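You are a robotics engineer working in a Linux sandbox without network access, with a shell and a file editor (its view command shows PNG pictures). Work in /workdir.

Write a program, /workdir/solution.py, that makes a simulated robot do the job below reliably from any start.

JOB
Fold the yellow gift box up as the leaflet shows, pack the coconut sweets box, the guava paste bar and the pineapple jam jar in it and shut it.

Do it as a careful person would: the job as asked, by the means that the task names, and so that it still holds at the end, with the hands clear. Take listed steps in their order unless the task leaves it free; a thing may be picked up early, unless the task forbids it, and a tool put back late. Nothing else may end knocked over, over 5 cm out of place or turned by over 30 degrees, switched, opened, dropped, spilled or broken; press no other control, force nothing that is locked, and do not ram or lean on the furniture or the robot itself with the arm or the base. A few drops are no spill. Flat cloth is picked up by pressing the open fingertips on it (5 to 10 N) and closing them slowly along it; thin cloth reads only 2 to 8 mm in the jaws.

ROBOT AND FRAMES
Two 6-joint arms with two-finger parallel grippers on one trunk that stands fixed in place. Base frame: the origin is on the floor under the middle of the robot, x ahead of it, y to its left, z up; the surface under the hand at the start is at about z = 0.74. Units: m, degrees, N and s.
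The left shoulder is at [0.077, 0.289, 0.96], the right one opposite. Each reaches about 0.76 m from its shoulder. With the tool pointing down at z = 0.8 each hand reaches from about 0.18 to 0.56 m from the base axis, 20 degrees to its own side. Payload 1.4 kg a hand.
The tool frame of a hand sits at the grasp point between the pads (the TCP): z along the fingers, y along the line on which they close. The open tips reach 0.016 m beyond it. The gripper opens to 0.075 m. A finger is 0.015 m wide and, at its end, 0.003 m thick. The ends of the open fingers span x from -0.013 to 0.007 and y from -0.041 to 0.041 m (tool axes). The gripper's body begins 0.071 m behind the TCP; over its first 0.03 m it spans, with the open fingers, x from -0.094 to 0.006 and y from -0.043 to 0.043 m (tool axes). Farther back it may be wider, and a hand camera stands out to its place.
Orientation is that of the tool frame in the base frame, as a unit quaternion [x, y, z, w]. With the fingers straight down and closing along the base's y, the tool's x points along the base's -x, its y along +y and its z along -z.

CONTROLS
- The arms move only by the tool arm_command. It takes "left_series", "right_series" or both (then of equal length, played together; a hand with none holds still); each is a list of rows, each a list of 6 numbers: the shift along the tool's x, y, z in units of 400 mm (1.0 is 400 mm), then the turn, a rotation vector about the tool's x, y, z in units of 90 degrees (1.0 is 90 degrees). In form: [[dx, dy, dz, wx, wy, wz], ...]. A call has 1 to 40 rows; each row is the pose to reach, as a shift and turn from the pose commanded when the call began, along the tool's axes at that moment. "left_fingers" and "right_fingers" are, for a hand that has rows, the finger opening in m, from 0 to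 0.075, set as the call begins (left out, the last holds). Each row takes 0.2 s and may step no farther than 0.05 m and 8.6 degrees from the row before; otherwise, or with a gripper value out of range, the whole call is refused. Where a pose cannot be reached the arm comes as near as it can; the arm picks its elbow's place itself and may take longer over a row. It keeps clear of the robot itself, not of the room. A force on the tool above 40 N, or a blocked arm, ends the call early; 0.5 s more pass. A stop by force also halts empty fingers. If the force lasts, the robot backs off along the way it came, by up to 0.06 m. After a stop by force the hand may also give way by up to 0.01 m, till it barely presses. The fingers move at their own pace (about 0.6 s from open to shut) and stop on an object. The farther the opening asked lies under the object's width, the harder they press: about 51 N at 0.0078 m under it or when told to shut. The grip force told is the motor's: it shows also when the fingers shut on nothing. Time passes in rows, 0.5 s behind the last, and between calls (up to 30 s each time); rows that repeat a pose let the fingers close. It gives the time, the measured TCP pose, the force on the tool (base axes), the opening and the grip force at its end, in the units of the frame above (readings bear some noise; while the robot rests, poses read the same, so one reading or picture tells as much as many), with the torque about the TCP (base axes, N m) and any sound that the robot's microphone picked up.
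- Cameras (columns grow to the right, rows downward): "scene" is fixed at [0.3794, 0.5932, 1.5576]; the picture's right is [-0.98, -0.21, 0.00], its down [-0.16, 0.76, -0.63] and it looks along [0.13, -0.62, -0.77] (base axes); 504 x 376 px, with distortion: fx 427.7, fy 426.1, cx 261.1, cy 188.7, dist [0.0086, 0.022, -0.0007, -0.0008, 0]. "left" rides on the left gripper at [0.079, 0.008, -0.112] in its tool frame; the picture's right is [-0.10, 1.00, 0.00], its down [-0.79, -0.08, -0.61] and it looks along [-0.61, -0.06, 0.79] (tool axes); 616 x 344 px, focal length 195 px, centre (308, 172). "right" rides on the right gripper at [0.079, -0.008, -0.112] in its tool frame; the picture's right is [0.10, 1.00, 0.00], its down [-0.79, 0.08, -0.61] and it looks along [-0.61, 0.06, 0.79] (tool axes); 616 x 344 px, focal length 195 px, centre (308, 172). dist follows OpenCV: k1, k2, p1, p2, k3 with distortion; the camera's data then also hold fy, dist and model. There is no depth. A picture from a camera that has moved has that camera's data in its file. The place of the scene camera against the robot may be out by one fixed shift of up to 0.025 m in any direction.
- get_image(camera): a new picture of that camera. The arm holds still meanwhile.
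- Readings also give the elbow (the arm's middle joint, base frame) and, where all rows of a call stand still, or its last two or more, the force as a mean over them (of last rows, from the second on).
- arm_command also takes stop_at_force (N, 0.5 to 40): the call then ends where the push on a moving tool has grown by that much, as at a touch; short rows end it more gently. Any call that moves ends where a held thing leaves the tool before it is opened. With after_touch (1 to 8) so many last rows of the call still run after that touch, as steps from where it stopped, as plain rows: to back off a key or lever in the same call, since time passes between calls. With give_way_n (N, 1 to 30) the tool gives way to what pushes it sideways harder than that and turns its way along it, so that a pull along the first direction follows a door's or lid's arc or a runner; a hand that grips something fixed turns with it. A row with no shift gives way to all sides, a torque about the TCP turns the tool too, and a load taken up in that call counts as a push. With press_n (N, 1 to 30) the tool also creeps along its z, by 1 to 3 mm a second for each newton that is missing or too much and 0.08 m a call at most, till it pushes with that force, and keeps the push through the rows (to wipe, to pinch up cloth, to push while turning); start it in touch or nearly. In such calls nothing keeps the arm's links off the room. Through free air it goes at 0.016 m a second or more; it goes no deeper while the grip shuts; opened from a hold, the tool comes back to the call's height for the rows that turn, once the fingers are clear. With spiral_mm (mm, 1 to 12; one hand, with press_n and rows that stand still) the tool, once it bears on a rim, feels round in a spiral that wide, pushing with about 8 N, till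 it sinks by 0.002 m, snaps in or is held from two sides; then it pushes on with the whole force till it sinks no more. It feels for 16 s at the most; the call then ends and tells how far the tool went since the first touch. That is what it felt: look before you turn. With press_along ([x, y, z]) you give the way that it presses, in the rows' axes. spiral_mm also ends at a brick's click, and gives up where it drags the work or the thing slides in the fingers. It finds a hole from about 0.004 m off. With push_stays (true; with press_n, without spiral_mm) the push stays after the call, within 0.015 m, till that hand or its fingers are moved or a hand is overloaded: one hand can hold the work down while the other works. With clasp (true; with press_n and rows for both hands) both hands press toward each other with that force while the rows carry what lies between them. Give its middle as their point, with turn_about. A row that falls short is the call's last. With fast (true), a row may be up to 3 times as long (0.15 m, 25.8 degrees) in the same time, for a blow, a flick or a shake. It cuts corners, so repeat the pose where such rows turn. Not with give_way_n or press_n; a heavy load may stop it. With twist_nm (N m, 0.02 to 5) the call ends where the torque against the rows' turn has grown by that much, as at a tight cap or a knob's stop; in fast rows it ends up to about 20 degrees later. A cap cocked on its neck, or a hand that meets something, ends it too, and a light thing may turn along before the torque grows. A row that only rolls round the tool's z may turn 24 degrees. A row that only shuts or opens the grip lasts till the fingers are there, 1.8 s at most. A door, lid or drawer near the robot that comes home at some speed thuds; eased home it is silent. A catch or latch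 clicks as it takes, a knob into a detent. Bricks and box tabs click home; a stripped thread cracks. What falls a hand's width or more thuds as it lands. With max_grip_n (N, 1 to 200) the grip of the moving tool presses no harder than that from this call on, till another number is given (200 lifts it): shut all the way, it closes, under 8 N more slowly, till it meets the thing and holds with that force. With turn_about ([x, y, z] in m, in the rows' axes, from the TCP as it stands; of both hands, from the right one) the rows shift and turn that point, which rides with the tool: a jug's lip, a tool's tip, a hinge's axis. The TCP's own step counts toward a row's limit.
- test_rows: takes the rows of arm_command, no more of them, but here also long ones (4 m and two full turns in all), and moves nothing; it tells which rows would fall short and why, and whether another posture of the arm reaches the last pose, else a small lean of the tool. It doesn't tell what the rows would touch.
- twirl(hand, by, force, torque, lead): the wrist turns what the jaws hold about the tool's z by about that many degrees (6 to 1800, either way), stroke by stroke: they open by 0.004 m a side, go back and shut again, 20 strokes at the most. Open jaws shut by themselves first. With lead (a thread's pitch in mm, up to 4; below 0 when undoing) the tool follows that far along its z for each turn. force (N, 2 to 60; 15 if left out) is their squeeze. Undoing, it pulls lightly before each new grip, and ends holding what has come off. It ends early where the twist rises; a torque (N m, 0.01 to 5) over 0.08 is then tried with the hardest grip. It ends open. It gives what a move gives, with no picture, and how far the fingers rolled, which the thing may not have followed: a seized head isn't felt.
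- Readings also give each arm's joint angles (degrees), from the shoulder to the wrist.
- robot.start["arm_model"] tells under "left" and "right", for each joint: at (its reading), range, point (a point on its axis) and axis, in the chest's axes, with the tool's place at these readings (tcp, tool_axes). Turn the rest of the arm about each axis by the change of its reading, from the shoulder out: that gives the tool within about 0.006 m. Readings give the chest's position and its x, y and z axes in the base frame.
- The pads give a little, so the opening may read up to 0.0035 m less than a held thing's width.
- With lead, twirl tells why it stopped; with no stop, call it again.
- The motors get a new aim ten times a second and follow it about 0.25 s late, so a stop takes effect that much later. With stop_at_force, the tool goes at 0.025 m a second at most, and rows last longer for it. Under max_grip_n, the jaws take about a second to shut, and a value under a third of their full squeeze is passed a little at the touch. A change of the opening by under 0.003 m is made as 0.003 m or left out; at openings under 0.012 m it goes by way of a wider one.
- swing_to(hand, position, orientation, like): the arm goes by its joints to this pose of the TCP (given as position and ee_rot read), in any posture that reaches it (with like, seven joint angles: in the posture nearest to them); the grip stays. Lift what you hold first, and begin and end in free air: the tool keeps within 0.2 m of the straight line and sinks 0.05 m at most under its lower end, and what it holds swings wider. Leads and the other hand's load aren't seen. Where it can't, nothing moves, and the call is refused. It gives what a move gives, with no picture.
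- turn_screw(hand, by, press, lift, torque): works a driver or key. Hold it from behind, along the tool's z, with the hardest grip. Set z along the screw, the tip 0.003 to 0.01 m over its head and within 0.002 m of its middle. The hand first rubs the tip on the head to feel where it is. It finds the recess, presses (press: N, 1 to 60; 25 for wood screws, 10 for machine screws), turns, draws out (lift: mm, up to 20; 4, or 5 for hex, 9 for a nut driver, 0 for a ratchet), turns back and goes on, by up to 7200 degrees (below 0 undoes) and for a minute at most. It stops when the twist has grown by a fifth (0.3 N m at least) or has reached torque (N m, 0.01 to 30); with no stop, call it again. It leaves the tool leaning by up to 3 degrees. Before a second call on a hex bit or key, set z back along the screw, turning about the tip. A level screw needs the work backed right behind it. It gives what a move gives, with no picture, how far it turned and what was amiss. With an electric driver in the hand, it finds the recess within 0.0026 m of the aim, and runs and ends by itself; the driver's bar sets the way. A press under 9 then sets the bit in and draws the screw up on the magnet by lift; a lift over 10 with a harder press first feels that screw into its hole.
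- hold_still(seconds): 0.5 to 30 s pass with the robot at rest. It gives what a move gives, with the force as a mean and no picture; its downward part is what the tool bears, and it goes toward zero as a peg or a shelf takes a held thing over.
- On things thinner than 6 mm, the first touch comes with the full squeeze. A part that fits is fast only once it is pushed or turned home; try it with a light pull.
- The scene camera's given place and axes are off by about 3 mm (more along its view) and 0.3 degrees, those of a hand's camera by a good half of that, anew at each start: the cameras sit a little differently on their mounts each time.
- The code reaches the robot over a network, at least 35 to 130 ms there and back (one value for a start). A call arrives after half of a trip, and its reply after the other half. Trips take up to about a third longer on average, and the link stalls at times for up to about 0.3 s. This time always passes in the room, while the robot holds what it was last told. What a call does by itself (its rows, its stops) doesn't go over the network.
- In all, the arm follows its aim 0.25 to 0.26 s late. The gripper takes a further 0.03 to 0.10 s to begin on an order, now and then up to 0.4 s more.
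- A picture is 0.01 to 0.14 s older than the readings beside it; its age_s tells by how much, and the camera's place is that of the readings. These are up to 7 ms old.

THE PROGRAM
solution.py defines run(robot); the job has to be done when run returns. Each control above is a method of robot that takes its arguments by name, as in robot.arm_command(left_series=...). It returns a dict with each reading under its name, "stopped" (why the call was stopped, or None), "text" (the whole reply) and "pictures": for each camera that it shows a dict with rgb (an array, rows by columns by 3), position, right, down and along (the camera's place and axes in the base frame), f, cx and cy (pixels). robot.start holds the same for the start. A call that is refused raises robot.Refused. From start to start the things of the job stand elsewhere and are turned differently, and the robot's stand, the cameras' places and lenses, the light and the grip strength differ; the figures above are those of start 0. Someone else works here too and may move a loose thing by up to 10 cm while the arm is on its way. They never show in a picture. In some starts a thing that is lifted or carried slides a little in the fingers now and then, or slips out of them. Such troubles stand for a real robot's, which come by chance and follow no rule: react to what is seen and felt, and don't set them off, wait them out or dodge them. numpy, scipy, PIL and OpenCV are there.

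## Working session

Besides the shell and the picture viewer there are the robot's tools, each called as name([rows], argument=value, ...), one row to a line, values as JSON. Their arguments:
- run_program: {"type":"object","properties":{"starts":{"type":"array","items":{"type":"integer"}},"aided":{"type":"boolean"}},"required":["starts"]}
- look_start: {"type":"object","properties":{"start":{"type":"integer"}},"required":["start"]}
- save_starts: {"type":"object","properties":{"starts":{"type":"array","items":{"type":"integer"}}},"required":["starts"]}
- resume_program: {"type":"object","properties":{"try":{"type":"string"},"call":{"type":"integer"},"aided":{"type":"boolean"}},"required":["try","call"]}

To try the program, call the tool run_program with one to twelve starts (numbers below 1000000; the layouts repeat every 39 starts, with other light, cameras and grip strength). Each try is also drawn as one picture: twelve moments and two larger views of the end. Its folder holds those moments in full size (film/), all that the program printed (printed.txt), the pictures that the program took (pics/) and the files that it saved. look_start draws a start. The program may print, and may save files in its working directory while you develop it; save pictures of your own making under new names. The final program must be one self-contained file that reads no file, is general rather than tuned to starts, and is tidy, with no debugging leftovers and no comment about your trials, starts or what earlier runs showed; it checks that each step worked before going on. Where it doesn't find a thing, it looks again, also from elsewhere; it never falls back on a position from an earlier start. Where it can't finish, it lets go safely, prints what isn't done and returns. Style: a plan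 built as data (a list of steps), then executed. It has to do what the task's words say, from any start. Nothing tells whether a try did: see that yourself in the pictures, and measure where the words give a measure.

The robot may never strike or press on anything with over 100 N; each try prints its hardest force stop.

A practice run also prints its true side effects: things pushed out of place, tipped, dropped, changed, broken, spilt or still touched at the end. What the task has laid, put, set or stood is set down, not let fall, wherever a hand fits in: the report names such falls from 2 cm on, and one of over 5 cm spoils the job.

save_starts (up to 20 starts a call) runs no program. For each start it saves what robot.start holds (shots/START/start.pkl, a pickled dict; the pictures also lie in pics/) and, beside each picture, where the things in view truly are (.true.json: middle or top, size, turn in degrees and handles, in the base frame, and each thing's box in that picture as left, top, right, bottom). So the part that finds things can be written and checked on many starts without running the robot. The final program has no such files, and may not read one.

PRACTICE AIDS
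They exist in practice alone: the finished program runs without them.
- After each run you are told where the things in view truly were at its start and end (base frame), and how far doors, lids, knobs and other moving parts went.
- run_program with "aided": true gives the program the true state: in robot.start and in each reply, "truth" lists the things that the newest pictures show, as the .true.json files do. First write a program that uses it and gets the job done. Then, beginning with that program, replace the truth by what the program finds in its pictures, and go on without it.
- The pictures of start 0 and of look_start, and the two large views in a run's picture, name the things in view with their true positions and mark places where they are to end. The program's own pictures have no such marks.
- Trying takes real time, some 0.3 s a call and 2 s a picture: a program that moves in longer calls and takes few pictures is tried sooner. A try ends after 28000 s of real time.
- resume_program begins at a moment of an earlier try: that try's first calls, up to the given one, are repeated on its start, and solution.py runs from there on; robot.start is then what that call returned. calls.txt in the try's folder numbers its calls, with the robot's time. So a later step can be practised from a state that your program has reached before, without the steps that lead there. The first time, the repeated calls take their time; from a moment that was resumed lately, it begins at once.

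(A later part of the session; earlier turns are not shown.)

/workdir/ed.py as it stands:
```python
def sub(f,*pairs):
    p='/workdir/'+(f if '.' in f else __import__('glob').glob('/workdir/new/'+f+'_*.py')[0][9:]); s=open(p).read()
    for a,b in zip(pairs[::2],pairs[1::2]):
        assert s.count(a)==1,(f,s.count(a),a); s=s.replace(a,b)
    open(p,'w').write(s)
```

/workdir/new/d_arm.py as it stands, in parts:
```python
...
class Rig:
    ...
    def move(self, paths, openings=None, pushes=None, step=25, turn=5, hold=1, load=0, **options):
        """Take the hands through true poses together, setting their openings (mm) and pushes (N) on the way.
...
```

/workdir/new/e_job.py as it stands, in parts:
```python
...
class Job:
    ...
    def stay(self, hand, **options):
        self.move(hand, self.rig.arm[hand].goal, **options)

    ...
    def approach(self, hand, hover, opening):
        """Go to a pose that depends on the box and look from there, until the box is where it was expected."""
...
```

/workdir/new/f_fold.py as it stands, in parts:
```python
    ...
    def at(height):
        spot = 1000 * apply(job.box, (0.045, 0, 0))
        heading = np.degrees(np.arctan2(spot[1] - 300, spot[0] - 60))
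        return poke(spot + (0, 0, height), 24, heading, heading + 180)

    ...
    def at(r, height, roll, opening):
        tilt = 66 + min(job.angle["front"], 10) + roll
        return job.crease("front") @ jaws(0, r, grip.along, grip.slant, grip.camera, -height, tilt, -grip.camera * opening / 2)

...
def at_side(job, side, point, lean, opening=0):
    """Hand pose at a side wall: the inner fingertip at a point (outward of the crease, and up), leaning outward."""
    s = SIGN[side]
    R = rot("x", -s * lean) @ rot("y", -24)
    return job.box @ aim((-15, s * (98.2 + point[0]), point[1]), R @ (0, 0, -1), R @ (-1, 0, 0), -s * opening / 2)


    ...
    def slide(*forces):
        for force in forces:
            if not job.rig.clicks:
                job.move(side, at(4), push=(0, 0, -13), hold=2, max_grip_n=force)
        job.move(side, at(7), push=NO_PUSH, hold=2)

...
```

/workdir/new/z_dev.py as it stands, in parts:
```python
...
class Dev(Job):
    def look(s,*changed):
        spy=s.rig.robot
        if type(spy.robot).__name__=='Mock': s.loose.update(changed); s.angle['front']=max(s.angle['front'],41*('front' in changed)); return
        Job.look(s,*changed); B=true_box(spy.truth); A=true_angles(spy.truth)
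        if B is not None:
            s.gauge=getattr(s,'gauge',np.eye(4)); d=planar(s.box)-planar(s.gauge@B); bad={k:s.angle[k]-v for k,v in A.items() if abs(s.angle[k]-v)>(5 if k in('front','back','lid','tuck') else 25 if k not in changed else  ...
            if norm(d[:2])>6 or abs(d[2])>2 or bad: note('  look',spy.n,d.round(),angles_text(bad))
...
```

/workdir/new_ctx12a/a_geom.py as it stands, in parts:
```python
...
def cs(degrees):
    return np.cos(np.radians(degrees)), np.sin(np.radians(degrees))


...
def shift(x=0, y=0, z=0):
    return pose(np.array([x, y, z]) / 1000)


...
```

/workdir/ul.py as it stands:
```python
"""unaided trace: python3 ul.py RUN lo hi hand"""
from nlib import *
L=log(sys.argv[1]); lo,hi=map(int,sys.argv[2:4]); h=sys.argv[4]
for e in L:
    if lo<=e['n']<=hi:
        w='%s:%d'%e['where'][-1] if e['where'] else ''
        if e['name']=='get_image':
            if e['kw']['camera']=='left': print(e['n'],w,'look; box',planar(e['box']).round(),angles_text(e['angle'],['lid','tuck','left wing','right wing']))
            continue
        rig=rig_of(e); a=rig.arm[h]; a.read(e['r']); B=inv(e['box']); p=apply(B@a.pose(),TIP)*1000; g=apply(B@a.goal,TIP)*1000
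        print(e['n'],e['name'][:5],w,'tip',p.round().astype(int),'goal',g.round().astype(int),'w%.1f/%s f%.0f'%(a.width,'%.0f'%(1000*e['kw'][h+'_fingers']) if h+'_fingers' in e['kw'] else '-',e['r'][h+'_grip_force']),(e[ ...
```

resume_program(try="096_start227", call=398, aided=true)

```text
start 227: the program ran to its end; ended at 806 s after 156 calls; force stops 1, the hardest at 40 N; side effects: none; picture: runs/101_start227/film.png
truly, at the start (base frame, m): yellow gift box middle [0.466, 0.116, 0.741], turned -128.0 degrees; coconut sweets box middle [0.595, -0.189, 0.765], turned -68.0 degrees; yellow gift box inside top [0.469, 0.113, 0.743], turned -128.0 degrees; guava paste bar middle [0.515, -0.216, 0.762], turned -68.0 degrees; pineapple jam jar middle [0.437, -0.243, 0.769], turned -71.0 degrees; yellow gift box right front ear middle [0.329, 0.07, 0.741], turned to -0.0 degrees (shut 90.0, open 0.0); yellow gift box front wall middle [0.401, 0.166, 0.741], turned to 0.0 degrees (shut 90.0, open 0.0); yellow gift box right outer wall middle [0.39, 0.017, 0.741], turned to -0.0 degrees (shut 90.0, open 0.0); yellow gift box right wall top middle [0.373, -0.005, 0.741], turned to 0.0 degrees (shut 90.0, open 0.0); yellow gift box right inner wall middle [0.355, -0.028, 0.741], turned to 0.0 degrees (shut 90.0, open 0.0); yellow gift box left front ear middle [0.474, 0.26, 0.741], turned to -0.0 degrees (shut 90.0, open 0.0); yellow gift box right back ear middle [0.457, -0.028, 0.741], turned to 0.0 degrees (shut 90.0, open 0.0); yellow gift box back wall middle [0.531, 0.066, 0.741], turned to -0.0 degrees (shut 90.0, open 0.0); yellow gift box left outer wall middle [0.541, 0.214, 0.741], turned to -0.0 degrees (shut 90.0, open 0.0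); yellow gift box left wall top middle [0.559, 0.237, 0.741], turned to 0.0 degrees (shut 90.0, open 0.0); sweets board middle [0.515, -0.216, 0.745], turned -71.0 degrees
truly, at the end (base frame, m): yellow gift box middle [0.434, 0.21, 0.741], turned -84.0 degrees; coconut sweets box middle [0.595, -0.189, 0.765], turned -68.0 degrees; yellow gift box inside top [0.438, 0.21, 0.743], turned -84.0 degrees; guava paste bar middle [0.515, -0.216, 0.762], turned -68.0 degrees; pineapple jam jar middle [0.437, -0.243, 0.769], turned -71.0 degrees; yellow gift box left wall top middle [0.425, 0.305, 0.793], turned to 81.0 degrees (shut 90.0, open 0.0); yellow gift box left lid wing middle [0.48, 0.32, 0.849], turned to 1.1 degrees (shut 90.0, open 0.0); yellow gift box left outer wall middle [0.424, 0.308, 0.767], turned to 89.5 degrees (shut 90.0, open 0.0); yellow gift box left inner wall middle [0.425, 0.301, 0.769], turned to 98.1 degrees (shut 90.0, open 0.0); yellow gift box tuck flap middle [0.489, 0.215, 0.924], turned to 0.8 degrees (shut 90.0, open 0.0); yellow gift box front wall middle [0.377, 0.205, 0.767], turned to 89.0 degrees (shut 90.0, open 0.0); yellow gift box lid middle [0.49, 0.215, 0.847], turned to 1.8 degrees (shut 90.0, open 0.0); sweets board middle [0.515, -0.216, 0.745], turned -71.0 degrees; yellow gift box back wall middle [0.49, 0.215, 0.767], turned to 89.0 degrees (shut 90.0, open 0.0); yellow gift box right lid wing middle [0.5, 0.111, 0.849], turned to 0.2 degrees (shut 90.0, open 0.0); yellow gift box right front ear middle [0.4, 0.09, 0.766], turned to 29.8 degrees (shut 90.0, open 0.0)
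truly, parts that move: yellow gift box right front ear turns from 90 (shut) to 0 (open) degrees: -0 at the start, -0 to 157 on the way, 29.8 at the end; yellow gift box front wall turns from 90 (shut) to 0 (open) degrees: 0 at the start, 0 to 96.3 on the way, 89 at the end; yellow gift box right outer wall turns from 90 (shut) to 0 (open) degrees: -0 at the start, -0.6 to 90.5 on the way, 3.5 at the end; yellow gift box right wall top turns from 90 (shut) to 0 (open) degrees: 0 at the start, 0 to 98.8 on the way, 37.1 at the end; yellow gift box right inner wall turns from 90 (shut) to 0 (open) degrees: 0 at the start, 0 to 60.1 on the way, 25 at the end; yellow gift box left front ear turns from 90 (shut) to 0 (open) degrees: -0 at the start, -0 to 160.2 on the way, 89.5 at the end; yellow gift box right back ear turns from 90 (shut) to 0 (open) degrees: 0 at the start, -32 to 156.3 on the way, 79.1 at the end; yellow gift box back wall turns from 90 (shut) to 0 (open) degrees: -0 at the start, -0 to 149 on the way, 89 at the end
lock the right wall: the wall sprang back
12 FAIL n452 t660 (436,208,5) 
lock the right wall: the wall sprang back
12 FAIL n503 t733 (434,208,5) 
lock the right wall: the wall sprang back
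12 FAIL n554 t805 (433,210,5)
```

```bash
cd /workdir && cat runs/101_start227/detail.txt; cat tr.py; python3 tr.py 101_start227 400 470 | cut -c1-170
```

```text
  look 405 [-2.  2. -0.] Ri65
  look 413 [-4.  0.  0.] Ri28
  look 417 [-3.  1. -0.] Ro54
  look 445 [-3.  1. -0.] Rfe53 Ri28
12 FAIL n452 t660 (436,208,5) 
  look 456 [-2.  2. -0.] Rfe53
  look 464 [-3.  1. -0.] Rfe53 Ro21 Ri28
  look 468 [-3.  1. -0.] Rfe30 Ri32
  look 471 [-3.  1. -0.] Rfe30 Ri32
  look 496 [-3.  1. -0.] Rfe55 Ro30 Ri35
12 FAIL n503 t733 (434,208,5) 
  look 507 [-1.  1. -0.] Rfe55
  look 515 [-3.  0. -0.] Rfe54 Ro30 Ri35
  look 519 [-3.  0. -0.] Rfe54 Ro30 Ri35
  look 522 [-3.  0. -0.] Rfe54 Ro29 Ri35
  look 547 [-3.  0. -0.] Rfe56 Ro31 Ri35
12 FAIL n554 t805 (433,210,5) 
"""trace: python3 tr.py RUN lo hi [angle names]"""
from nlib import *
L=log(sys.argv[1]); lo,hi=map(int,sys.argv[2:4]); names=sys.argv[4].split(',') if len(sys.argv)>4 else None; last={}; B=None
for e in L:
    if not lo<=e['n']<=hi or e['name']=='get_image': continue
    Bt,A=truth_of(e); B=B if Bt is None else Bt; rig=rig_of(e); w=[x for x in e['where'] if x[0]!='prepare']; s='%d %s:%d'%(e['n'],*w[-1])+(':%d'%w[-2][1] if len(w)>1 else '') if e['where'] else str(e['n'])
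    for h,a in rig.arm.items():
        q0=a.q; a.read(e['r'])
        if np.abs(a.q-q0).max()>.01 or h+'_fingers' in e['kw']:
            p=apply(inv(e['box'])@a.pose(),TIP)*1000; d=p-apply(inv(e['box'])@a.goal,TIP)*1000; s+=' %s(%d,%d,%d)e(%d,%d,%d)a%.0f w%.1f'%(h[0],*p.round(),*d.round(),gap(a.pose(),a.goal)[1],a.width)
    if B is not None: s+=' box%+d,%+d,%+d'%tuple((planar(inv(e['box'])@e.get('gauge',np.eye(4))@B)).round())
    b=[t for t in e['r']['truth'] if t['name']=='yellow gift box']
    if b and (b[0].get('tilt') or b[0]['centre'][2]>.742): s+=' z%d t%d'%(b[0]['centre'][2]*1000-741,b[0].get('tilt',0))
    ch=[k for k in A if (short(k) in names if names else abs(A[k]-last.get(k,0))>1.5)]; last.update({k:A[k] for k in ch})
    print(s,angles_text(A,ch),'click' if 'click' in e['r']['text'] else '',(e['r']['stopped'] or '')[:30])
400 resync:663 box+7,-4,+1 front89 back88 lid2 Lfe90 Lbe90 Lo90 Lt81 Li98  
401 hold:821:816 r(-133,-434,188)e(-1,-1,-2)a1 w40.2 box+7,-4,+1   
402 hold:822:773 l(-85,57,110)e(-2,-1,-3)a1 w37.5 box+7,-4,+1 Rfe89  
406 hold:822:775 l(-65,57,59)e(-4,-1,-3)a1 w37.5 box+2,-2,+0 Rbe88 Ri32  
407 hold:822:776 l(-61,57,24)e(-4,-1,-2)a1 w37.5 box+2,-2,+0 Ro50  
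408 hold:822:778 l(-54,58,28)e(3,0,2)a1 w2.7 box+3,-2,+0   
409 hold:826 box+3,-1,+0 z1 t1   
410 lock_side:1226:1218 r(-18,-90,89)e(-3,-2,-3)a1 w0.0 box+3,-1,+0 z1 t1 Rt57  
414 lock_side:1229:1181 r(-16,-115,85)e(-1,6,6)a1 w62.4 box+4,-1,+0 Ro-0 Rt69 Ri41  
421 lock_side:1229:1183 r(-11,-92,64)e(4,13,24)a5 w62.1 box+3,-2,+0 Rt86 Ri58  
422 lock_side:1229:1185 r(-12,-80,69)e(3,17,22)a4 w62.4 box+3,-2,+0 Rfe91 Ro12 Rt88 Ri50  
423 lock_side:1229:1185 r(-13,-77,68)e(2,16,18)a4 w55.6 box+3,-2,+0 Ro15 Ri47  
424 lock_side:1229:1185 r(-12,-76,67)e(3,12,18)a4 w51.6 box+3,-2,+0 Rt85  
425 lock_side:1229:1185 r(-10,-75,65)e(5,10,16)a3 w44.3 box+3,-2,+0 Ro18 Ri44  
426 lock_side:1229:1186 r(-15,-71,50)e(0,13,8)a3 w37.3 box+3,-2,+0 Rfe86 Rt57 Ri32  
427 lock_side:1229:1186 r(-14,-74,40)e(1,11,4)a3 w33.2 box+3,-2,+0 Rfe77  
428 lock_side:1229:1186 r(-14,-74,36)e(1,12,7)a3 w30.0 box+3,-2,+0   
429 lock_side:1229:1186 r(-11,-72,34)e(4,17,13)a4 w25.7 box+3,-2,+0   
430 lock_side:1230:1202 r(-8,-87,7)e(7,8,2)a2 w25.9 box+3,-2,+0 Rfe46 Rbe74 Ro5  
431 lock_side:1230:1203 r(-8,-93,6)e(7,2,1)a2 w0.0 box+3,-2,+0   
432 lock_side:1230:1204 r(-13,-95,15)e(2,0,4)a0 w0.0 box+3,-2,+0   
433 lock_side:1230:1205 r(-20,-97,4)e(-5,-3,0)a2 w0.0 box+3,-2,+0 Rfe40  
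434 lock_side:1230:1205 r(-20,-97,5)e(-5,-2,1)a1 w0.0 box+3,-2,+0   
435 lock_side:1230:1205 box+3,-2,+0   
436 lock_side:1230:1208 r(-14,-94,12)e(1,1,-2)a0 w18.1 box+3,-2,+0 Rfe38  
437 lock_side:1230:1209 r(-15,-95,14)e(0,0,0)a0 w0.0 box+3,-2,+0   
438 lock_side:1230:1211 r(-21,-98,4)e(-6,-4,0)a1 w0.0 box+3,-2,+0 Rfe34  
439 lock_side:1230:1211 r(-13,-92,9)e(2,2,2)a1 w0.0 box+3,-2,+0   
440 lock_side:1230:1213 r(-14,-93,8)e(1,2,1)a0 w28.1 box+3,-2,+0   
441 lock_side:1230:1214 r(-18,-97,66)e(-3,-2,-6)a1 w28.1 box+3,-2,+0 Rfe32  
442 lock_side:1232:1218 r(-18,-89,86)e(-3,-1,-6)a1 w0.0 box+3,-2,+0   
446 withdraw:837 r(-19,-88,86)e(0,0,0)a0 w0.0 box+3,-1,+0   
447 withdraw:838 r(-36,-115,150)e(0,2,0)a0 w0.0 box+3,-1,+0   
448 withdraw:840:716 r(-142,-429,193)e(0,0,3)a0 w0.0 box+3,-1,+0   
449 withdraw:834:803 box+3,-2,+0   
450 withdraw:834:804 l(-59,59,24)e(-2,0,-2)a1 w37.8 box+3,-2,+0   
451 withdraw:834:806 l(-84,58,114)e(-1,0,0)a0 w37.8 box+3,-2,+0   
452 withdraw:840:716 l(-121,147,196)e(-1,0,1)a0 w37.8 box+3,-2,+0   
453 hold:822:773 l(-87,59,110)e(-4,1,-4)a1 w37.8 box+3,-2,+0   
457 hold:822:775 l(-65,58,60)e(-4,0,-3)a1 w37.8 box+2,-2,+0   
458 hold:822:776 l(-61,58,24)e(-4,0,-3)a1 w37.8 box+2,-2,+0   
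459 hold:822:778 l(-56,58,26)e(1,0,0)a0 w2.7 box+2,-2,+0   
460 hold:826 box+2,-2,+0   
461 lock_side:1226:1218 r(-18,-91,86)e(-3,-2,-6)a1 w0.0 box+2,-1,+0   
465 lock_side:1229:1181 r(-17,-121,75)e(-2,0,-4)a1 w62.4 box+3,-1,+0 Rfe56 Rt47 Ri28  
```

```bash
cd /workdir && python3 - <<'E'
from ed import sub
sub('f','''    def at(outer, opening=62, off=2):
        return at_side(job, side, np.array([33, off, opening]) @ [cs(outer), cs(outer - 90), cs(135)], 45, opening)

    job.approach(side, lambda: shift(z=55) @ at(45, off=30), 62)
    job.look(side + " outer")
    job.move(side, [at(45, off=30), at(45, off=8)], step=12)
    for outer, opening in ((55, 62), (68, 56), (80, 50), (90, 44)):
''','''    def at(outer, opening=75, r=38, off=2):
        return at_side(job, side, np.array([r, off, opening]) @ [cs(outer), cs(outer - 90), cs(135)], 45, opening)

    job.approach(side, lambda: at(45, r=125, off=13), 0)
    job.move(side, at(45, off=13), 75, step=12)
    for outer, opening in ((55, 75), (68, 75), (82, 70), (90, 56), (90, 44)):
''','(-10, 92), 45)','(-10, 102), 45)')
E
cat runs/095_start216/detail.txt | sed -n 8,16p; ./nmk "last=12,run='096_start227',first=12,at=398,attempts=1"
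```

```text
7 ok n252 t400  
8 ok n268 t424  
9 ok n283 t444  
10 FAIL n337 t523  
10 ok n387 t583  
11 ok n417 t624  
  ! 435 stopped in row 3 (right hand): the held thing left [('lock_side', 1203)]
12 ok n452 t667  
   search 464 coco 0.54 None
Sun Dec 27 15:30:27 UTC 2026
resume 096_start227 369
```

resume_program(try="096_start227", call=398, aided=true)

```text
start 227: the program ran to its end; ended at 645 s after 47 calls; force stops 0; side effects: sweets box front is still touched; picture: runs/102_start227/film.png
truly, at the start (base frame, m): yellow gift box middle [0.466, 0.116, 0.741], turned -128.0 degrees; coconut sweets box middle [0.595, -0.189, 0.765], turned -68.0 degrees; yellow gift box inside top [0.469, 0.113, 0.743], turned -128.0 degrees; guava paste bar middle [0.515, -0.216, 0.762], turned -68.0 degrees; pineapple jam jar middle [0.437, -0.243, 0.769], turned -71.0 degrees; yellow gift box right front ear middle [0.329, 0.07, 0.741], turned to -0.0 degrees (shut 90.0, open 0.0); yellow gift box front wall middle [0.401, 0.166, 0.741], turned to 0.0 degrees (shut 90.0, open 0.0); yellow gift box right outer wall middle [0.39, 0.017, 0.741], turned to -0.0 degrees (shut 90.0, open 0.0); yellow gift box right wall top middle [0.373, -0.005, 0.741], turned to 0.0 degrees (shut 90.0, open 0.0); yellow gift box right inner wall middle [0.355, -0.028, 0.741], turned to 0.0 degrees (shut 90.0, open 0.0); yellow gift box left front ear middle [0.474, 0.26, 0.741], turned to -0.0 degrees (shut 90.0, open 0.0); yellow gift box right back ear middle [0.457, -0.028, 0.741], turned to 0.0 degrees (shut 90.0, open 0.0); yellow gift box back wall middle [0.531, 0.066, 0.741], turned to -0.0 degrees (shut 90.0, open 0.0); yellow gift box left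 outer wall middle [0.541, 0.214, 0.741], turned to -0.0 degrees (shut 90.0, open 0.0); yellow gift box left wall top middle [0.559, 0.237, 0.741], turned to 0.0 degrees (shut 90.0, open 0.0); sweets board middle [0.515, -0.216, 0.745], turned -71.0 degrees
truly, at the end (base frame, m): yellow gift box middle [0.437, 0.213, 0.742], turned -84.0 degrees; coconut sweets box middle [0.595, -0.189, 0.765], turned -68.0 degrees; yellow gift box inside top [0.441, 0.213, 0.744], turned -84.0 degrees; guava paste bar middle [0.515, -0.216, 0.762], turned -68.0 degrees; yellow gift box right wall top middle [0.446, 0.119, 0.794], turned to 80.4 degrees (shut 90.0, open 0.0); yellow gift box left inner wall middle [0.428, 0.304, 0.769], turned to 98.2 degrees (shut 90.0, open 0.0); yellow gift box left wall top middle [0.427, 0.308, 0.793], turned to 80.9 degrees (shut 90.0, open 0.0); yellow gift box left outer wall middle [0.427, 0.311, 0.767], turned to 89.5 degrees (shut 90.0, open 0.0); yellow gift box front wall middle [0.38, 0.207, 0.767], turned to 88.9 degrees (shut 90.0, open 0.0); yellow gift box right front ear middle [0.414, 0.115, 0.767], turned to 89.5 degrees (shut 90.0, open 0.0); yellow gift box right inner wall middle [0.446, 0.122, 0.77], turned to 98.6 degrees (shut 90.0, open 0.0); yellow gift box right outer wall middle [0.447, 0.115, 0.768], turned to 89.5 degrees (shut 90.0, open 0.0); yellow gift box right lid wing middle [0.503, 0.114, 0.85], turned to 0.2 degrees (shut 90.0, open 0.0); yellow gift box right back ear middle [0.478, 0.122, 0.767], turned to 89.5 degrees (shut 90.0, open 0.0); yellow gift box lid middle [0.492, 0.219, 0.848], turned to 1.9 degrees (shut 90.0, open 0.0); yellow gift box back wall middle [0.493, 0.219, 0.768], turned to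 89.3 degrees (shut 90.0, open 0.0)
truly, parts that move: yellow gift box right front ear turns from 90 (shut) to 0 (open) degrees: -0 at the start, -0 to 90.1 on the way, 89.5 at the end; yellow gift box front wall turns from 90 (shut) to 0 (open) degrees: 0 at the start, 0 to 89.3 on the way, 88.9 at the end; yellow gift box right outer wall turns from 90 (shut) to 0 (open) degrees: -0 at the start, -0 to 90.5 on the way, 89.5 at the end; yellow gift box right wall top turns from 90 (shut) to 0 (open) degrees: 0 at the start, 0 to 97.9 on the way, 80.4 at the end; yellow gift box right inner wall turns from 90 (shut) to 0 (open) degrees: 0 at the start, 0 to 111.6 on the way, 98.6 at the end; yellow gift box left front ear turns from 90 (shut) to 0 (open) degrees: -0 at the start, -0 to -0 on the way, -0 at the end; yellow gift box right back ear turns from 90 (shut) to 0 (open) degrees: 0 at the start, 0 to 90.1 on the way, 89.5 at the end; yellow gift box back wall turns from 90 (shut) to 0 (open) degrees: -0 at the start, -0 to 89.3 on the way, 89.3 at the end
```

```bash
cd /workdir && cat runs/102_start227/detail.txt; python3 tr.py 102_start227 409 470 | cut -c1-170
```

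```text
  look 405 [-2.  2. -0.] Ri65
  look 413 [-3.  1. -0.] Ri28
  look 417 [-3.  2. -1.] Ri28
  ! 428 stopped in row 1 (right hand): the held thing left [('lock_side', 1229)]
12 ok n445 t645 (437,213,5) Ri99
409 hold:826 box+2,-1,+1 front89 back88 lid2 Lo90 Lt81 Li98 Rfe89 Rbe88 Ro50 Ri32  
410 lock_side:1225:1217 r(-18,-89,99)e(-3,-1,-3)a1 w0.0 box+1,-1,+0 Rt57  
414 lock_side:1228:1181 r(-17,-170,101)e(-2,0,-5)a1 w0.0 box+3,-1,+0   
418 lock_side:1228:1182 r(-16,-110,44)e(-1,-2,0)a0 w75.1 box+3,-2,+1 Ro56 Rt68 Ri36  
419 lock_side:1228:1184 r(-17,-90,58)e(-2,5,2)a1 w75.1 box+3,-2,+1 Ro65 Rt57 Ri32  
420 lock_side:1228:1184 r(-17,-85,60)e(-2,3,-1)a1 w75.1 box+3,-2,+1 Ro75  
421 lock_side:1228:1184 r(-18,-80,60)e(-3,1,-2)a0 w71.3 box+3,-2,+1 Ro87  
422 lock_side:1228:1184 r(-18,-80,56)e(-3,1,-2)a1 w55.6 box+4,+0,+1 Rbe90 Ro90  
423 lock_side:1228:1184 r(-17,-83,52)e(-2,2,-1)a0 w44.0 box+5,+2,+1   
424 lock_side:1228:1185 r(-15,-82,47)e(0,2,5)a1 w37.5 box+5,+3,+1 Rt66  
425 lock_side:1228:1185 r(-14,-82,38)e(1,3,2)a1 w33.5 box+5,+3,+1 Rt83 Ri41  
426 lock_side:1228:1185 r(-18,-85,22)e(-3,2,-7)a0 w29.7 box+5,+3,+1 Ro88 Rt98 Ri50  
427 lock_side:1228:1185 r(-22,-86,12)e(-7,3,-8)a1 w26.2 box+5,+3,+1 Ri61  
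428 lock_side:1229:1201 r(-21,-87,13)e(-6,8,8)a21 w25.9 box+5,+3,+1   stopped in row 1 (right hand):
429 lock_side:1229:1201 box+5,+3,+1   
430 lock_side:1229:1201 r(-20,-85,8)e(-5,9,3)a2 w26.7 box+5,+3,+1   
431 lock_side:1229:1202 r(-21,-86,7)e(-6,9,2)a2 w23.8 box+6,+3,+1 Rt89 Ri74  
432 lock_side:1229:1203 r(-18,-92,9)e(-3,2,-2)a1 w8.9 box+6,+4,+2 Rt68 Ri112  
433 lock_side:1229:1204 r(-21,-92,4)e(-6,2,0)a1 w8.9 box+6,+4,+2   
434 lock_side:1229:1204 r(-20,-92,4)e(-5,2,0)a1 w8.9 box+6,+4,+2 Rt71 Ri109  
435 lock_side:1229:1204 r(-18,-92,9)e(-3,2,2)a1 w8.9 box+6,+3,+1   
436 lock_side:1229:1207 r(-16,-95,11)e(-1,-1,-3)a0 w17.8 box+6,+3,+1 Rt76 Ri104  
437 lock_side:1229:1208 r(-17,-95,13)e(-2,0,-1)a0 w9.2 box+6,+1,+1 z2 t1 Rt78  
438 lock_side:1229:1210 r(-20,-94,4)e(-5,1,0)a1 w9.2 box+6,+1,+1 Rt80 Ri100 click 
439 lock_side:1229:1210 r(-16,-95,11)e(-1,-1,4)a1 w9.2 box+6,+0,+1 z2 t1   
440 lock_side:1229:1212 r(-14,-93,8)e(1,1,1)a0 w28.4 box+6,+2,+1   
441 lock_side:1229:1213 r(-17,-97,66)e(-2,-2,-6)a1 w28.4 box+6,+1,+1   
442 lock_side:1231:1217 r(-17,-88,97)e(-2,0,-5)a1 w0.0 box+6,+1,+1   
```

```bash
cd /workdir; ./nmk "last=10,run='095_start216',first=10,at=337,attempts=1"
```

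```text
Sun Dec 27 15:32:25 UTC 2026
resume 095_start216 283
```

resume_program(try="095_start216", call=337, aided=true)

```text
start 216: the program ran to its end; ended at 593 s after 52 calls; force stops 0; side effects: sweets box front is still touched; picture: runs/103_start216/film.png
truly, at the start (base frame, m): yellow gift box middle [0.421, 0.146, 0.741], turned -74.0 degrees; coconut sweets box middle [0.571, -0.232, 0.765], turned -89.0 degrees; yellow gift box inside top [0.425, 0.147, 0.743], turned -74.0 degrees; guava paste bar middle [0.486, -0.229, 0.762], turned -89.0 degrees; pineapple jam jar middle [0.404, -0.226, 0.769], turned -92.0 degrees; yellow gift box front wall middle [0.343, 0.123, 0.741], turned to 0.0 degrees (shut 90.0, open 0.0); yellow gift box right front ear middle [0.377, 0.009, 0.741], turned to -0.0 degrees (shut 90.0, open 0.0); yellow gift box left front ear middle [0.31, 0.238, 0.741], turned to -0.0 degrees (shut 90.0, open 0.0); yellow gift box right outer wall middle [0.456, 0.027, 0.741], turned to -0.0 degrees (shut 90.0, open 0.0); yellow gift box left outer wall middle [0.386, 0.265, 0.741], turned to -0.0 degrees (shut 90.0, open 0.0); yellow gift box right wall top middle [0.464, 0.0, 0.741], turned to 0.0 degrees (shut 90.0, open 0.0); yellow gift box left wall top middle [0.378, 0.293, 0.741], turned to 0.0 degrees (shut 90.0, open 0.0); yellow gift box right inner wall middle [0.472, -0.028, 0.741], turned to 0.0 degrees (shut 90.0, open 0.0); sweets board middle [0.486, -0.229, 0.745], turned -92.0 degrees; yellow gift box back wall middle [0.5, 0.169, 0.741], turned to -0.0 degrees (shut 90.0, open 0.0); yellow gift box left inner wall middle [0.37, 0.32, 0.741], turned to 0.0 degrees (shut 90.0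, open 0.0)
truly, at the end (base frame, m): yellow gift box middle [0.465, 0.16, 0.742], turned -86.0 degrees; coconut sweets box middle [0.571, -0.232, 0.765], turned -89.0 degrees; yellow gift box inside top [0.469, 0.161, 0.743], turned -86.0 degrees; pineapple jam jar middle [0.404, -0.226, 0.769], turned -92.0 degrees; yellow gift box right front ear middle [0.439, 0.064, 0.767], turned to 91.3 degrees (shut 90.0, open 0.0); yellow gift box left wall top middle [0.458, 0.255, 0.793], turned to 82.4 degrees (shut 90.0, open 0.0); yellow gift box front wall middle [0.407, 0.156, 0.767], turned to 87.5 degrees (shut 90.0, open 0.0); yellow gift box left lid wing middle [0.513, 0.269, 0.849], turned to 1.4 degrees (shut 90.0, open 0.0); yellow gift box left front ear middle [0.425, 0.253, 0.767], turned to 89.5 degrees (shut 90.0, open 0.0); yellow gift box left inner wall middle [0.458, 0.251, 0.769], turned to 96.8 degrees (shut 90.0, open 0.0); yellow gift box left outer wall middle [0.458, 0.258, 0.768], turned to 89.5 degrees (shut 90.0, open 0.0); yellow gift box right outer wall middle [0.474, 0.037, 0.742], turned to 0.5 degrees (shut 90.0, open 0.0); yellow gift box right back ear middle [0.504, 0.067, 0.766], turned to 88.4 degrees (shut 90.0, open 0.0); yellow gift box left back ear middle [0.49, 0.257, 0.767], turned to 89.5 degrees (shut 90.0, open 0.0); yellow gift box right wall top middle [0.476, 0.008, 0.742], turned to 0.9 degrees (shut 90.0, open 0.0); yellow gift box lid middle [0.521, 0.164, 0.848], turned to 2.9 degrees (shut 90.0, open 0.0)
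truly, parts that move: yellow gift box front wall turns from 90 (shut) to 0 (open) degrees: 0 at the start, 0 to 95.3 on the way, 87.5 at the end; yellow gift box right front ear turns from 90 (shut) to 0 (open) degrees: -0 at the start, -0 to 156.7 on the way, 91.3 at the end; yellow gift box left front ear turns from 90 (shut) to 0 (open) degrees: -0 at the start, -0 to 159.7 on the way, 89.5 at the end; yellow gift box right outer wall turns from 90 (shut) to 0 (open) degrees: -0 at the start, -0.7 to 3 on the way, 0.5 at the end; yellow gift box left outer wall turns from 90 (shut) to 0 (open) degrees: -0 at the start, -0 to 90.5 on the way, 89.5 at the end; yellow gift box right wall top turns from 90 (shut) to 0 (open) degrees: 0 at the start, 0 to 1.1 on the way, 0.9 at the end; yellow gift box left wall top turns from 90 (shut) to 0 (open) degrees: 0 at the start, 0 to 99 on the way, 82.4 at the end; yellow gift box right inner wall turns from 90 (shut) to 0 (open) degrees: 0 at the start, 0 to 0.8 on the way, 0.7 at the end
```

```bash
cd /workdir && cat runs/103_start216/detail.txt; python3 tr.py 103_start216 345 470 | cut -c1-170; python3 ul.py 095_start216 284 332 left
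```

```text
10 ok n389 t592 (464,160,4) front88 Lfe90 Lo90 Lt82 Li97
345 hold:822:775 r(-82,-61,54)e(-2,-3,-4)a1 w38.5 box+2,+2,+0 front57 back89 lid3 Lfe93 Rfe91 Rbe88  
346 hold:822:776 r(-67,-60,23)e(-2,-2,-2)a1 w38.5 box+2,+2,+0 Li61  
347 hold:822:778 r(-62,-56,27)e(3,2,2)a1 w2.7 box+5,+4,+0 front69 back86  
348 hold:824:783 r(-49,-55,31)e(8,3,5)a2 w2.5 box+11,+5,+0 z2 t2 front84  
349 hold:826 box+9,+4,+0 front86  
350 lock_side:1225:1217 l(-17,88,100)e(-2,0,-2)a1 w0.0 box+9,+4,+0 Lbe87 Lo51 Lt50  
354 lock_side:1227:1145 l(92,104,105)e(-2,-4,-5)a1 w0.0 box+2,+0,+0   
355 lock_side:1227:1145 l(66,110,109)e(2,2,-1)a1 w0.0 box+2,+0,+0   
356 lock_side:1227:1145 l(17,215,108)e(-3,0,-2)a1 w0.0 box+2,+0,+0 back90  
360 lock_side:1228:1181 l(-17,170,106)e(-2,0,0)a0 w0.0 box+2,+0,+0   
364 lock_side:1228:1182 l(-18,106,41)e(-3,-2,-3)a1 w74.9 box+2,+0,+0   
365 lock_side:1228:1184 l(-19,89,54)e(-4,-6,-2)a2 w75.0 box+2,+0,+0 Lo64  
366 lock_side:1228:1184 l(-19,82,58)e(-4,-6,-3)a1 w75.0 box+2,+0,+0 Lo78  
367 lock_side:1228:1184 l(-19,78,58)e(-4,-3,-4)a1 w71.2 box+2,-1,+0 Lbe89 Lo88  
368 lock_side:1228:1184 l(-18,78,53)e(-3,-2,-5)a1 w56.8 box+3,-2,-1 Lo90  
369 lock_side:1228:1184 l(-17,82,50)e(-2,-3,-3)a1 w45.2 box+3,-3,-1   
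370 lock_side:1228:1185 l(-15,81,44)e(0,-3,2)a1 w37.4 box+4,-4,-1   
371 lock_side:1228:1185 l(-16,82,35)e(-1,-3,0)a0 w33.5 box+4,-4,-1 Lt60 Li65  
372 lock_side:1228:1185 l(-20,85,23)e(-5,-2,-6)a1 w29.6 box+4,-4,-1 Lfe89 Lo86 Lt69 Li77  
373 lock_side:1228:1185 l(-27,86,9)e(-12,-2,-11)a2 w25.0 box+3,-4,-1 Lo88 Lt76 Li86  
374 lock_side:1229:1201 l(-26,88,1)e(-11,-7,-4)a3 w24.8 box+3,-4,-1 Li89  
375 lock_side:1229:1202 l(-25,88,2)e(-10,-6,-3)a3 w18.9 box+3,-4,-1 Li93  
376 lock_side:1229:1203 l(-23,94,4)e(-8,-1,-7)a2 w8.5 box+4,-3,-1 Lo90 Lt70 Li110  
377 lock_side:1229:1204 box+4,-3,-1   
378 lock_side:1229:1204 box+4,-3,-1 Lt74 Li106  
379 lock_side:1229:1204 box+4,-3,-1   
380 lock_side:1229:1207 l(-15,97,14)e(0,2,0)a0 w18.2 box+4,-3,-1 Lt76 Li103  
381 lock_side:1229:1208 l(-16,95,13)e(-1,0,-1)a1 w9.2 box+4,-3,-1 Lt78  
382 lock_side:1229:1210 l(-18,95,0)e(-3,0,-4)a0 w9.4 box+4,-2,-1 Lt83 Li98 click 
383 lock_side:1229:1210 l(-17,95,4)e(-2,1,-3)a1 w9.4 box+3,-2,-1   
384 lock_side:1229:1212 l(-16,93,8)e(-1,-2,1)a0 w28.2 box+3,-2,-1   
385 lock_side:1229:1213 l(-15,96,71)e(0,1,-1)a0 w28.2 box+3,-2,-1   
386 lock_side:1231:1217 l(-16,87,99)e(-1,-1,-3)a1 w0.0 box+3,-2,-1   
284 arm_c prepare:1465 tip [-25 182  38] goal [-25 182  40] w0.0/- f40 
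285 arm_c prepare:1465 tip [-25 182  38] goal [-25 182  40] w0.0/- f40 
286 lock_side:1200 look; box [460. 158.   5.] lid4 tuck0 Lw0 Rw0
289 arm_c lock_side:1202 tip [105 105 106] goal [106 108 110] w0.0/0 f40 
290 arm_c lock_side:1202 tip [ 64 108 107] goal [ 64 108 110] w0.0/- f40 
291 arm_c lock_side:1202 tip [ 19 215 107] goal [ 20 215 110] w0.0/- f40 
292 lock_side:1202 look; box [456. 158.   5.] lid5 tuck0 Lw0 Rw0
295 arm_c lock_side:1203 tip [-16 194  46] goal [-15 195  48] w0.0/0 f40 
296 lock_side:1203 look; box [457. 159.   5.] lid5 tuck0 Lw0 Rw0
299 arm_c lock_side:1203 tip [-16 140  71] goal [-15 139  74] w0.0/- f40 
300 arm_c lock_side:1203 tip [-16 117  77] goal [-15 121  77] w12.0/12 f0 
301 arm_c lock_side:1203 tip [-17 100  76] goal [-15 102  75] w23.9/24 f0 
302 arm_c lock_side:1203 tip [-16  92  68] goal [-15  95  66] w36.0/36 f0 
303 arm_c lock_side:1203 tip [-16  87  56] goal [-15  90  54] w46.3/46 f2 
304 arm_c lock_side:1203 tip [-16  87  39] goal [-15  86  42] w49.5/48 f1 
305 arm_c lock_side:1203 tip [-16  88  30] goal [-15  85  35] w43.2/43 f0 
306 arm_c lock_side:1203 tip [-16  87  29] goal [-15  85  30] w39.4/39 f2 
307 arm_c lock_side:1203 tip [-16  89  24] goal [-15  86  25] w33.1/34 f2 
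308 arm_c lock_side:1203 tip [-16  91  19] goal [-15  89  20] w26.0/27 f2 
309 arm_c lock_side:1204 tip [-17  89   7] goal [-15  95   5] w26.8/- f6 
310 arm_c lock_side:1204 tip [-17  89   7] goal [-15  95   5] w26.1/0 f12 
311 arm_c lock_side:1204 tip [-18  98   9] goal [-15  95  11] w8.5/- f37 
312 arm_c lock_side:1204 tip [-20  98   5] goal [-15  95   4] w8.6/- f37 
313 arm_c lock_side:1204 tip [-20  98   5] goal [-15  95   4] w8.6/- f38 
314 arm_c lock_side:1204 tip [-18  98   8] goal [-15  95   7] w8.6/- f38 
315 arm_c lock_side:1204 tip [-14  94  14] goal [-15  95  14] w17.5/18 f0 
316 arm_c lock_side:1204 tip [-15  98  13] goal [-15  95  14] w8.7/0 f32 
317 arm_c lock_side:1204 tip [-17  98  11] goal [-15  95   4] w8.7/- f32 
318 arm_c lock_side:1204 tip [-15  97  13] goal [-15  95   7] w8.7/- f32 
319 arm_c lock_side:1204 tip [-17  94   4] goal [-15  95   7] w27.7/28 f0 
320 arm_c lock_side:1204 tip [-14  96  71] goal [-15  95  72] w27.7/- f0 
321 arm_c lock_side:1206 tip [-19  88  81] goal [-15  88  85] w0.0/0 f40 
322 lock_side:1207 look; box [456. 157.   5.] lid6 tuck0 Lw0 Rw0
325 arm_c lock_side:1213 tip [-21  84  55] goal [-15  83  58] w0.0/- f40 
326 arm_c lock_side:1214 tip [-20  81  50] goal [-15  83  45] w0.0/- f40 
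327 arm_c lock_side:1206 tip [-14  89  84] goal [-15  88  85] w0.0/0 f40 
328 lock_side:1207 look; box [455. 159.   5.] lid6 tuck0 Lw0 Rw0
331 arm_c withdraw:824 tip [-15  89  84] goal [-16  88  85] w0.0/0 f40 
332 arm_c withdraw:825 tip [-34 116 149] goal [-34 117 149] w0.0/- f40 
```

```bash
cd /workdir; cat w9.py; python3 w9.py '087*' '089*' '095*' '096*'; sed -n '/^def sink_tabs/,$p' new/f_fold.py
```

```text
"""sink_tabs traces: width/force per call, * = click"""
from nlib import *
for r in sorted(sum((glob.glob('runs/'+p) for p in sys.argv[1:]),[])):
    try: L=log(r[5:])
    except Exception: continue
    for st,h in ((10,'left'),(12,'right')):
        out=[]
        for e in L:
            w=[x[0] for x in e['where']]
            if e['step']==st and e['name']=='arm_command' and ('sink_tabs' in w or 'click' in e['r']['text'] or w==['lock_side'] and e['arm'][h]['push'][2]<-3):
                out.append(('P' if 'sink_tabs' not in w else '')+'%.1f/%.0f'%(1000*e['r'][h+'_gripper_width'],e['r'][h+'_grip_force'])+'*'*e['r']['text'].count('click'))
        if out: print(r[5:].replace('start',''),h[0],' '.join(o for o in out if not o.startswith('27.') ))
087_200 l 26.6/7 25.8/12 8.4/55 9.0/14** 9.0/14 28.0/0 28.0/0
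087_200 r 8.4/55 9.0/15 9.2/7** 9.2/6 28.3/0 28.3/0
087_201 l 26.2/11 8.3/57 9.0/16 9.3/7 9.3/6 18.2/0 9.0/34 9.0/33** 9.0/33
087_201 r 28.2/8 8.3/56 9.0/15 9.3/7 9.3/6 18.2/0 8.6/33 8.6/34 8.6/34 P0.0/44** P0.0/43
087_202 l 26.7/6 26.1/12 8.6/40 9.2/14** 9.2/13 28.1/0 28.1/0
087_202 r 18.8/10 8.6/37 8.6/37 8.6/37 8.6/37 17.5/0 9.2/10 9.2/10** 9.2/11 28.1/0 28.1/0
087_203 l 26.5/8 25.7/12 8.3/57 9.2/15 9.2/6 9.4/7 18.4/1 9.2/11** 9.2/12 28.2/0 28.2/0
087_203 r 26.9/12 8.3/57 9.0/15 9.2/7 9.2/7 18.2/0 8.7/34** 8.7/34
087_204 l 26.0/11 8.4/56 9.0/15 9.2/7 9.2/6 18.3/0 8.8/33 8.8/34 8.8/33 P0.0/43**
087_204 r 26.2/10 8.4/56 9.0/15 9.2/7** 9.2/6 28.1/0 28.1/0
087_205 l 26.4/12 8.6/40 9.3/14** 9.1/12 28.1/0 28.1/0
087_205 r 19.2/11 8.6/51 9.1/14 9.1/6 9.3/6 18.2/0 8.7/30 8.7/30 8.7/30 P0.0/0** P0.0/0
089_201 l 26.2/0 1.3/1 0.0/44 0.0/44 0.0/44 0.0/43 17.6/0 0.0/3 0.0/3 0.0/2 P0.0/44 P0.0/44 34.9/21 34.9/17 33.9/53 35.2/13 37.1/9 36.8/8 36.5/6 36.5/6 36.8/7 36.8/16 33.6/54 35.5/14 35.8/7 35.8/9 35.8/7 35.8/7 36.2/10 36.2/17 5.8/19 5.8/12 6.1/7 6.1/7 18.9/5 16.6/6 28.2/2 P2.9/11 P2.9/12 5.1/57 5.8/15 5.8/7 5.8/7 18.9/6 5.8/13 5.8/13 5.8/13 28.8/5 P2.9/11 P2.9/11
089_206 l 26.5/5 25.5/13 8.5/57 9.2/16 9.2/8** 9.2/7 28.3/0 28.3/0
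089_206 r 8.5/56 9.2/15 9.2/7** 9.2/7 28.3/0 28.3/0
089_207 l 25.8/11 8.4/57 9.0/15 9.2/7 9.2/7 18.3/0 9.0/14** 9.0/14 28.1/0 28.1/0
089_207 r 18.7/12 8.4/55 9.0/15 9.2/6** 9.2/7 28.3/0 28.3/0
089_208 l 26.7/7 26.0/13 8.4/56 9.2/10** 9.2/10 28.1/0 28.1/0
089_208 r 28.0/8 8.5/51** 8.5/52
089_209 l 26.3/11 8.5/53 9.2/14 9.2/6** 9.2/6 28.1/0 28.1/0
089_209 r 24.8/10 8.5/53 9.2/14 9.2/6 9.2/6 18.1/0 8.9/31** 8.9/32
089_210 l 26.4/12 8.4/56 9.0/15** 9.0/15 28.2/0 28.2/0
089_210 r 26.7/10 8.4/56 9.0/15 9.3/7** 9.3/7 28.2/0 28.2/0
089_211 l 26.7/6 25.9/13 8.3/54 9.3/11** 9.1/10 28.2/0 28.2/0
089_211 r 26.9/14 8.5/56 9.1/15 9.1/7** 9.1/7 28.3/0 28.3/0
089_212 l 26.4/6 25.6/14 8.4/58 9.2/10** 9.2/11 28.2/0 28.2/0
089_212 r 26.4/12 8.6/34 8.6/34 8.6/35 8.6/34 17.6/0 9.0/11 9.2/11** 9.2/11 28.0/0 28.2/0
095_213 l 26.4/12 8.4/55 9.0/14 9.2/7 9.2/6 18.3/0 8.8/33 8.8/33 8.8/33 P0.0/0**
095_213 r 8.4/53 9.0/15 9.2/6** 9.2/7 28.4/0 28.4/0
095_214 l 26.2/11 8.5/41 9.2/15** 9.2/14 28.1/0 28.1/0
095_214 r 26.7/1 8.5/54 9.2/14 9.2/6 9.2/6 18.2/0 8.7/32 8.7/32 8.7/32 P0.0/0** P0.0/0
095_215 l 25.7/11 8.4/59 9.0/16 9.3/7 9.3/7 18.3/0 8.7/35** 8.7/35
095_215 r 26.7/1 8.4/58 9.0/15 9.3/7 9.3/7 18.3/0 8.7/35 8.7/35 8.7/35 P0.0/0**
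095_216 l 26.8/6 26.1/12 8.5/37 8.6/37 8.6/38 8.6/38 17.5/0 8.7/32 8.7/32 8.7/32 P0.0/40 25.0/0 20.8/8 8.6/36 8.6/36 8.6/36 8.6/36 17.5/0 9.2/9 9.4/11** 9.2/9 28.2/0 28.2/0
095_216 r 26.5/0 25.5/10 8.5/51 9.1/13 9.4/6 9.4/6 18.3/0 8.8/32** 8.8/32
095_217 l 26.2/12 8.4/41 8.4/40 8.4/40 8.4/40 17.5/0 8.7/21 9.1/22** 9.1/21 28.1/0 28.1/0
095_217 r 26.6/8 25.5/10 8.4/57 9.1/14 9.1/6** 9.1/7 28.1/0 28.1/0
095_218 l 26.2/7 25.5/12 8.5/38 9.4/14** 9.2/13 28.1/0 28.1/0
095_218 r 8.5/48** 8.5/47
095_219 l 26.4/6 25.8/12 8.6/49 9.1/14** 9.1/14 28.1/0 28.1/0
095_219 r 8.6/35 8.6/34 8.7/34 8.6/34 17.7/0 9.1/10 9.1/10** 9.1/10 28.1/0 28.1/0
095_220 l 26.9/6 25.8/10 8.5/51 9.2/14** 9.2/13 28.2/0 28.2/0
095_220 r 8.5/39 9.2/13 9.2/6 9.2/6 18.4/0 8.8/32 8.8/32 8.8/32 P0.0/0** P0.0/0
096_221 l 26.4/8 25.8/14 8.4/57 9.0/16** 9.0/15
096_221 r 8.4/52 9.0/15 9.3/7** 9.3/7 28.2/0 28.2/0
096_222 l 26.6/7 25.6/10 8.3/55 9.0/14 9.4/7** 9.4/7 28.4/0 28.4/0
096_222 r 28.1/8 8.6/39 8.6/39 8.6/39 8.6/39 17.6/0 9.0/14 9.4/12 9.4/11 28.1/0 28.1/0 P0.0/42** P0.0/42
096_223 l 26.0/11 8.5/57 9.0/15 9.2/7 9.2/7 18.2/0 8.7/33** 8.7/34
096_223 r 8.5/41 8.5/42 8.5/42 8.5/42 17.7/0 9.2/11 9.2/11** 9.2/11 28.3/0 28.3/0
096_224 l 26.8/9 26.3/13 8.5/41 9.2/14** 9.1/13 28.1/0 28.1/0
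096_224 r 26.5/0 21.2/11 8.5/44 9.1/13 9.4/6 9.4/6 18.3/0 9.1/12** 9.1/12 28.1/0 28.1/0
096_225 l 26.4/6 25.5/12 8.7/35 8.7/34 8.7/34 8.7/34 17.7/0 9.3/10 9.6/11** 9.3/10 28.1/0 28.1/0
096_225 r 8.4/49 9.0/13 9.3/6 9.3/6 18.3/0 8.7/30 8.7/31 8.7/30 P0.0/39** P0.0/39
096_226 l 26.0/10 8.5/56 9.0/15 9.2/7 9.2/7 18.4/0 8.7/34 8.7/33 8.7/33 P0.0/43**
096_226 r 26.9/10 26.9/10 8.5/54 9.2/15 9.2/7** 9.2/7 28.3/0 28.3/0
096_227 l 26.7/6 25.7/12 8.4/60 9.2/16** 8.9/16 28.1/0 28.1/0
096_227 r 28.1/2
096_228 l 25.9/6 25.2/12 8.5/51 9.2/14** 9.2/14 28.1/0 28.1/0
096_228 r 26.6/3 18.1/11 8.5/50 9.2/12 9.2/6 9.2/6 18.1/0 8.9/31 8.9/32 8.9/32 P0.0/40** P0.0/38
096_229 l 26.4/12 8.4/52 9.2/9** 9.2/9 28.2/0 28.2/0
096_229 r 28.1/7 8.5/44 9.0/13 9.2/6 9.2/7 18.1/0 9.2/13 9.3/14** 9.2/10 28.1/0 28.2/0
096_230 l 26.4/13 8.3/60 9.2/12** 9.2/11 28.1/0 28.1/0
096_230 r 8.3/60 8.9/16 9.2/7 9.2/7 18.2/0 8.6/35** 8.6/35
def sink_tabs(job, side):
    """Squeeze the rolled wall flat, then slide the fingers down it in a light grip, so that the tabs find their slots."""
    def at(height):
        return at_side(job, side, (-3.5, height), 0)

    def slide(*forces):
        for force in forces:
            if not job.rig.clicks:
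                job.move(side, at(4), push=(0, 0, -13), hold=2, max_grip_n=force)
        job.move(side, at(7), push=NO_PUSH, hold=2)

    for _ in range(3):
        with suppress(Trouble):
            job.move(side, at(5), push=(0, 0, -6), step=3, turn=3)
        job.stay(side, opening=0, hold=2, max_grip_n=15)
        job.move(side, at(11), push=NO_PUSH, hold=4, max_grip_n=60)
        slide(12, 7)
        if job.rig.clicks:
            break
        job.move(side, at(14), 18, hold=2)
        job.stay(side, opening=0, hold=5, max_grip_n=10)
        if job.rig.arm[side].width < 11.5:
            slide(10)
            break
    job.stay(side, opening=28, hold=2)
    job.move(side, [at(40), at_side(job, side, (-3.5, 72), 22)], step=15)


def stays_rolled(job, side):
    job.travel(side, at_side(job, side, (-10, 102), 45), 0)
    job.look(side + " outer")
    return job.angle[side + " outer"] > 72


def lock_side(job, side):
    """Roll a side wall over and, if need be, press on its top until the tabs click into their slots."""
    curled = job.angle[side + " inner"] > 0
    if not (curled and stays_rolled(job, side)):
        job.rig.clicks = 0
        square_back(job, side)
        (roll_curled if curled else roll_straight)(job, side)
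        sink_tabs(job, side)
    for force in (7, 11, None):
        if not stays_rolled(job, side):
            raise Trouble("the wall sprang back")
        if job.rig.clicks:
            break
        if force is None:
            raise Trouble("the tabs did not click")
        job.move(side, at_side(job, side, (-15, 58), 45))
        job.move(side, at_side(job, side, (-15, 45), 45), push=toward_box(job, side, -1.5, force), step=4, hold=4)
    job.angle.update({**side_wall(side, 90, LOCKED), side + " front ear": 90, side + " back ear": 90}, front=89, back=89)
    job.loose -= {"front", "back", side + " outer"}
```

```bash
cd /workdir && python3 - <<'E'
from ed import sub
sub('f','''        if job.rig.clicks:
            break
        job.move(side, at(14), 18, hold=2)
        job.stay(side, opening=0, hold=5, max_grip_n=10)
        if job.rig.arm[side].width < 11.5:
            slide(10)
            break
''','''        if not job.rig.clicks:
            job.move(side, at(14), 18, hold=2)
            job.stay(side, opening=0, hold=5, max_grip_n=10)
            if job.rig.arm[side].width < 11.5:
                slide(10)
        if job.rig.clicks:
            break
''')
E
python3 ndry.py "(10,12,(450,105,15),7)" && cp -r new new_ctx12b && ./nmk "last=99"
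```

```text
10 lock the left wall  rows 194 states 371
      travel left 15 ('finger', 'left top') travel:43<stays_rolled:289<lock_side:303 439
      box left -2 ('j5', 'tuck') sink_tabs:273<lock_side:301 391
11 raise the right wall  rows 134 states 441
      box left 7 ('j5', 'tuck') pinch:107<hold:153 467
12 lock the right wall  rows 121 states 491
      box left 8 ('j5', 'tuck') hold:157 492
      travel right 18 ('finger', 'right inner') approach:75<roll_straight:239<lock_side:300 507
      box right -1 ('body', 'tuck') sink_tabs:285<lock_side:301 532
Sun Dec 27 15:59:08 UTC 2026
```

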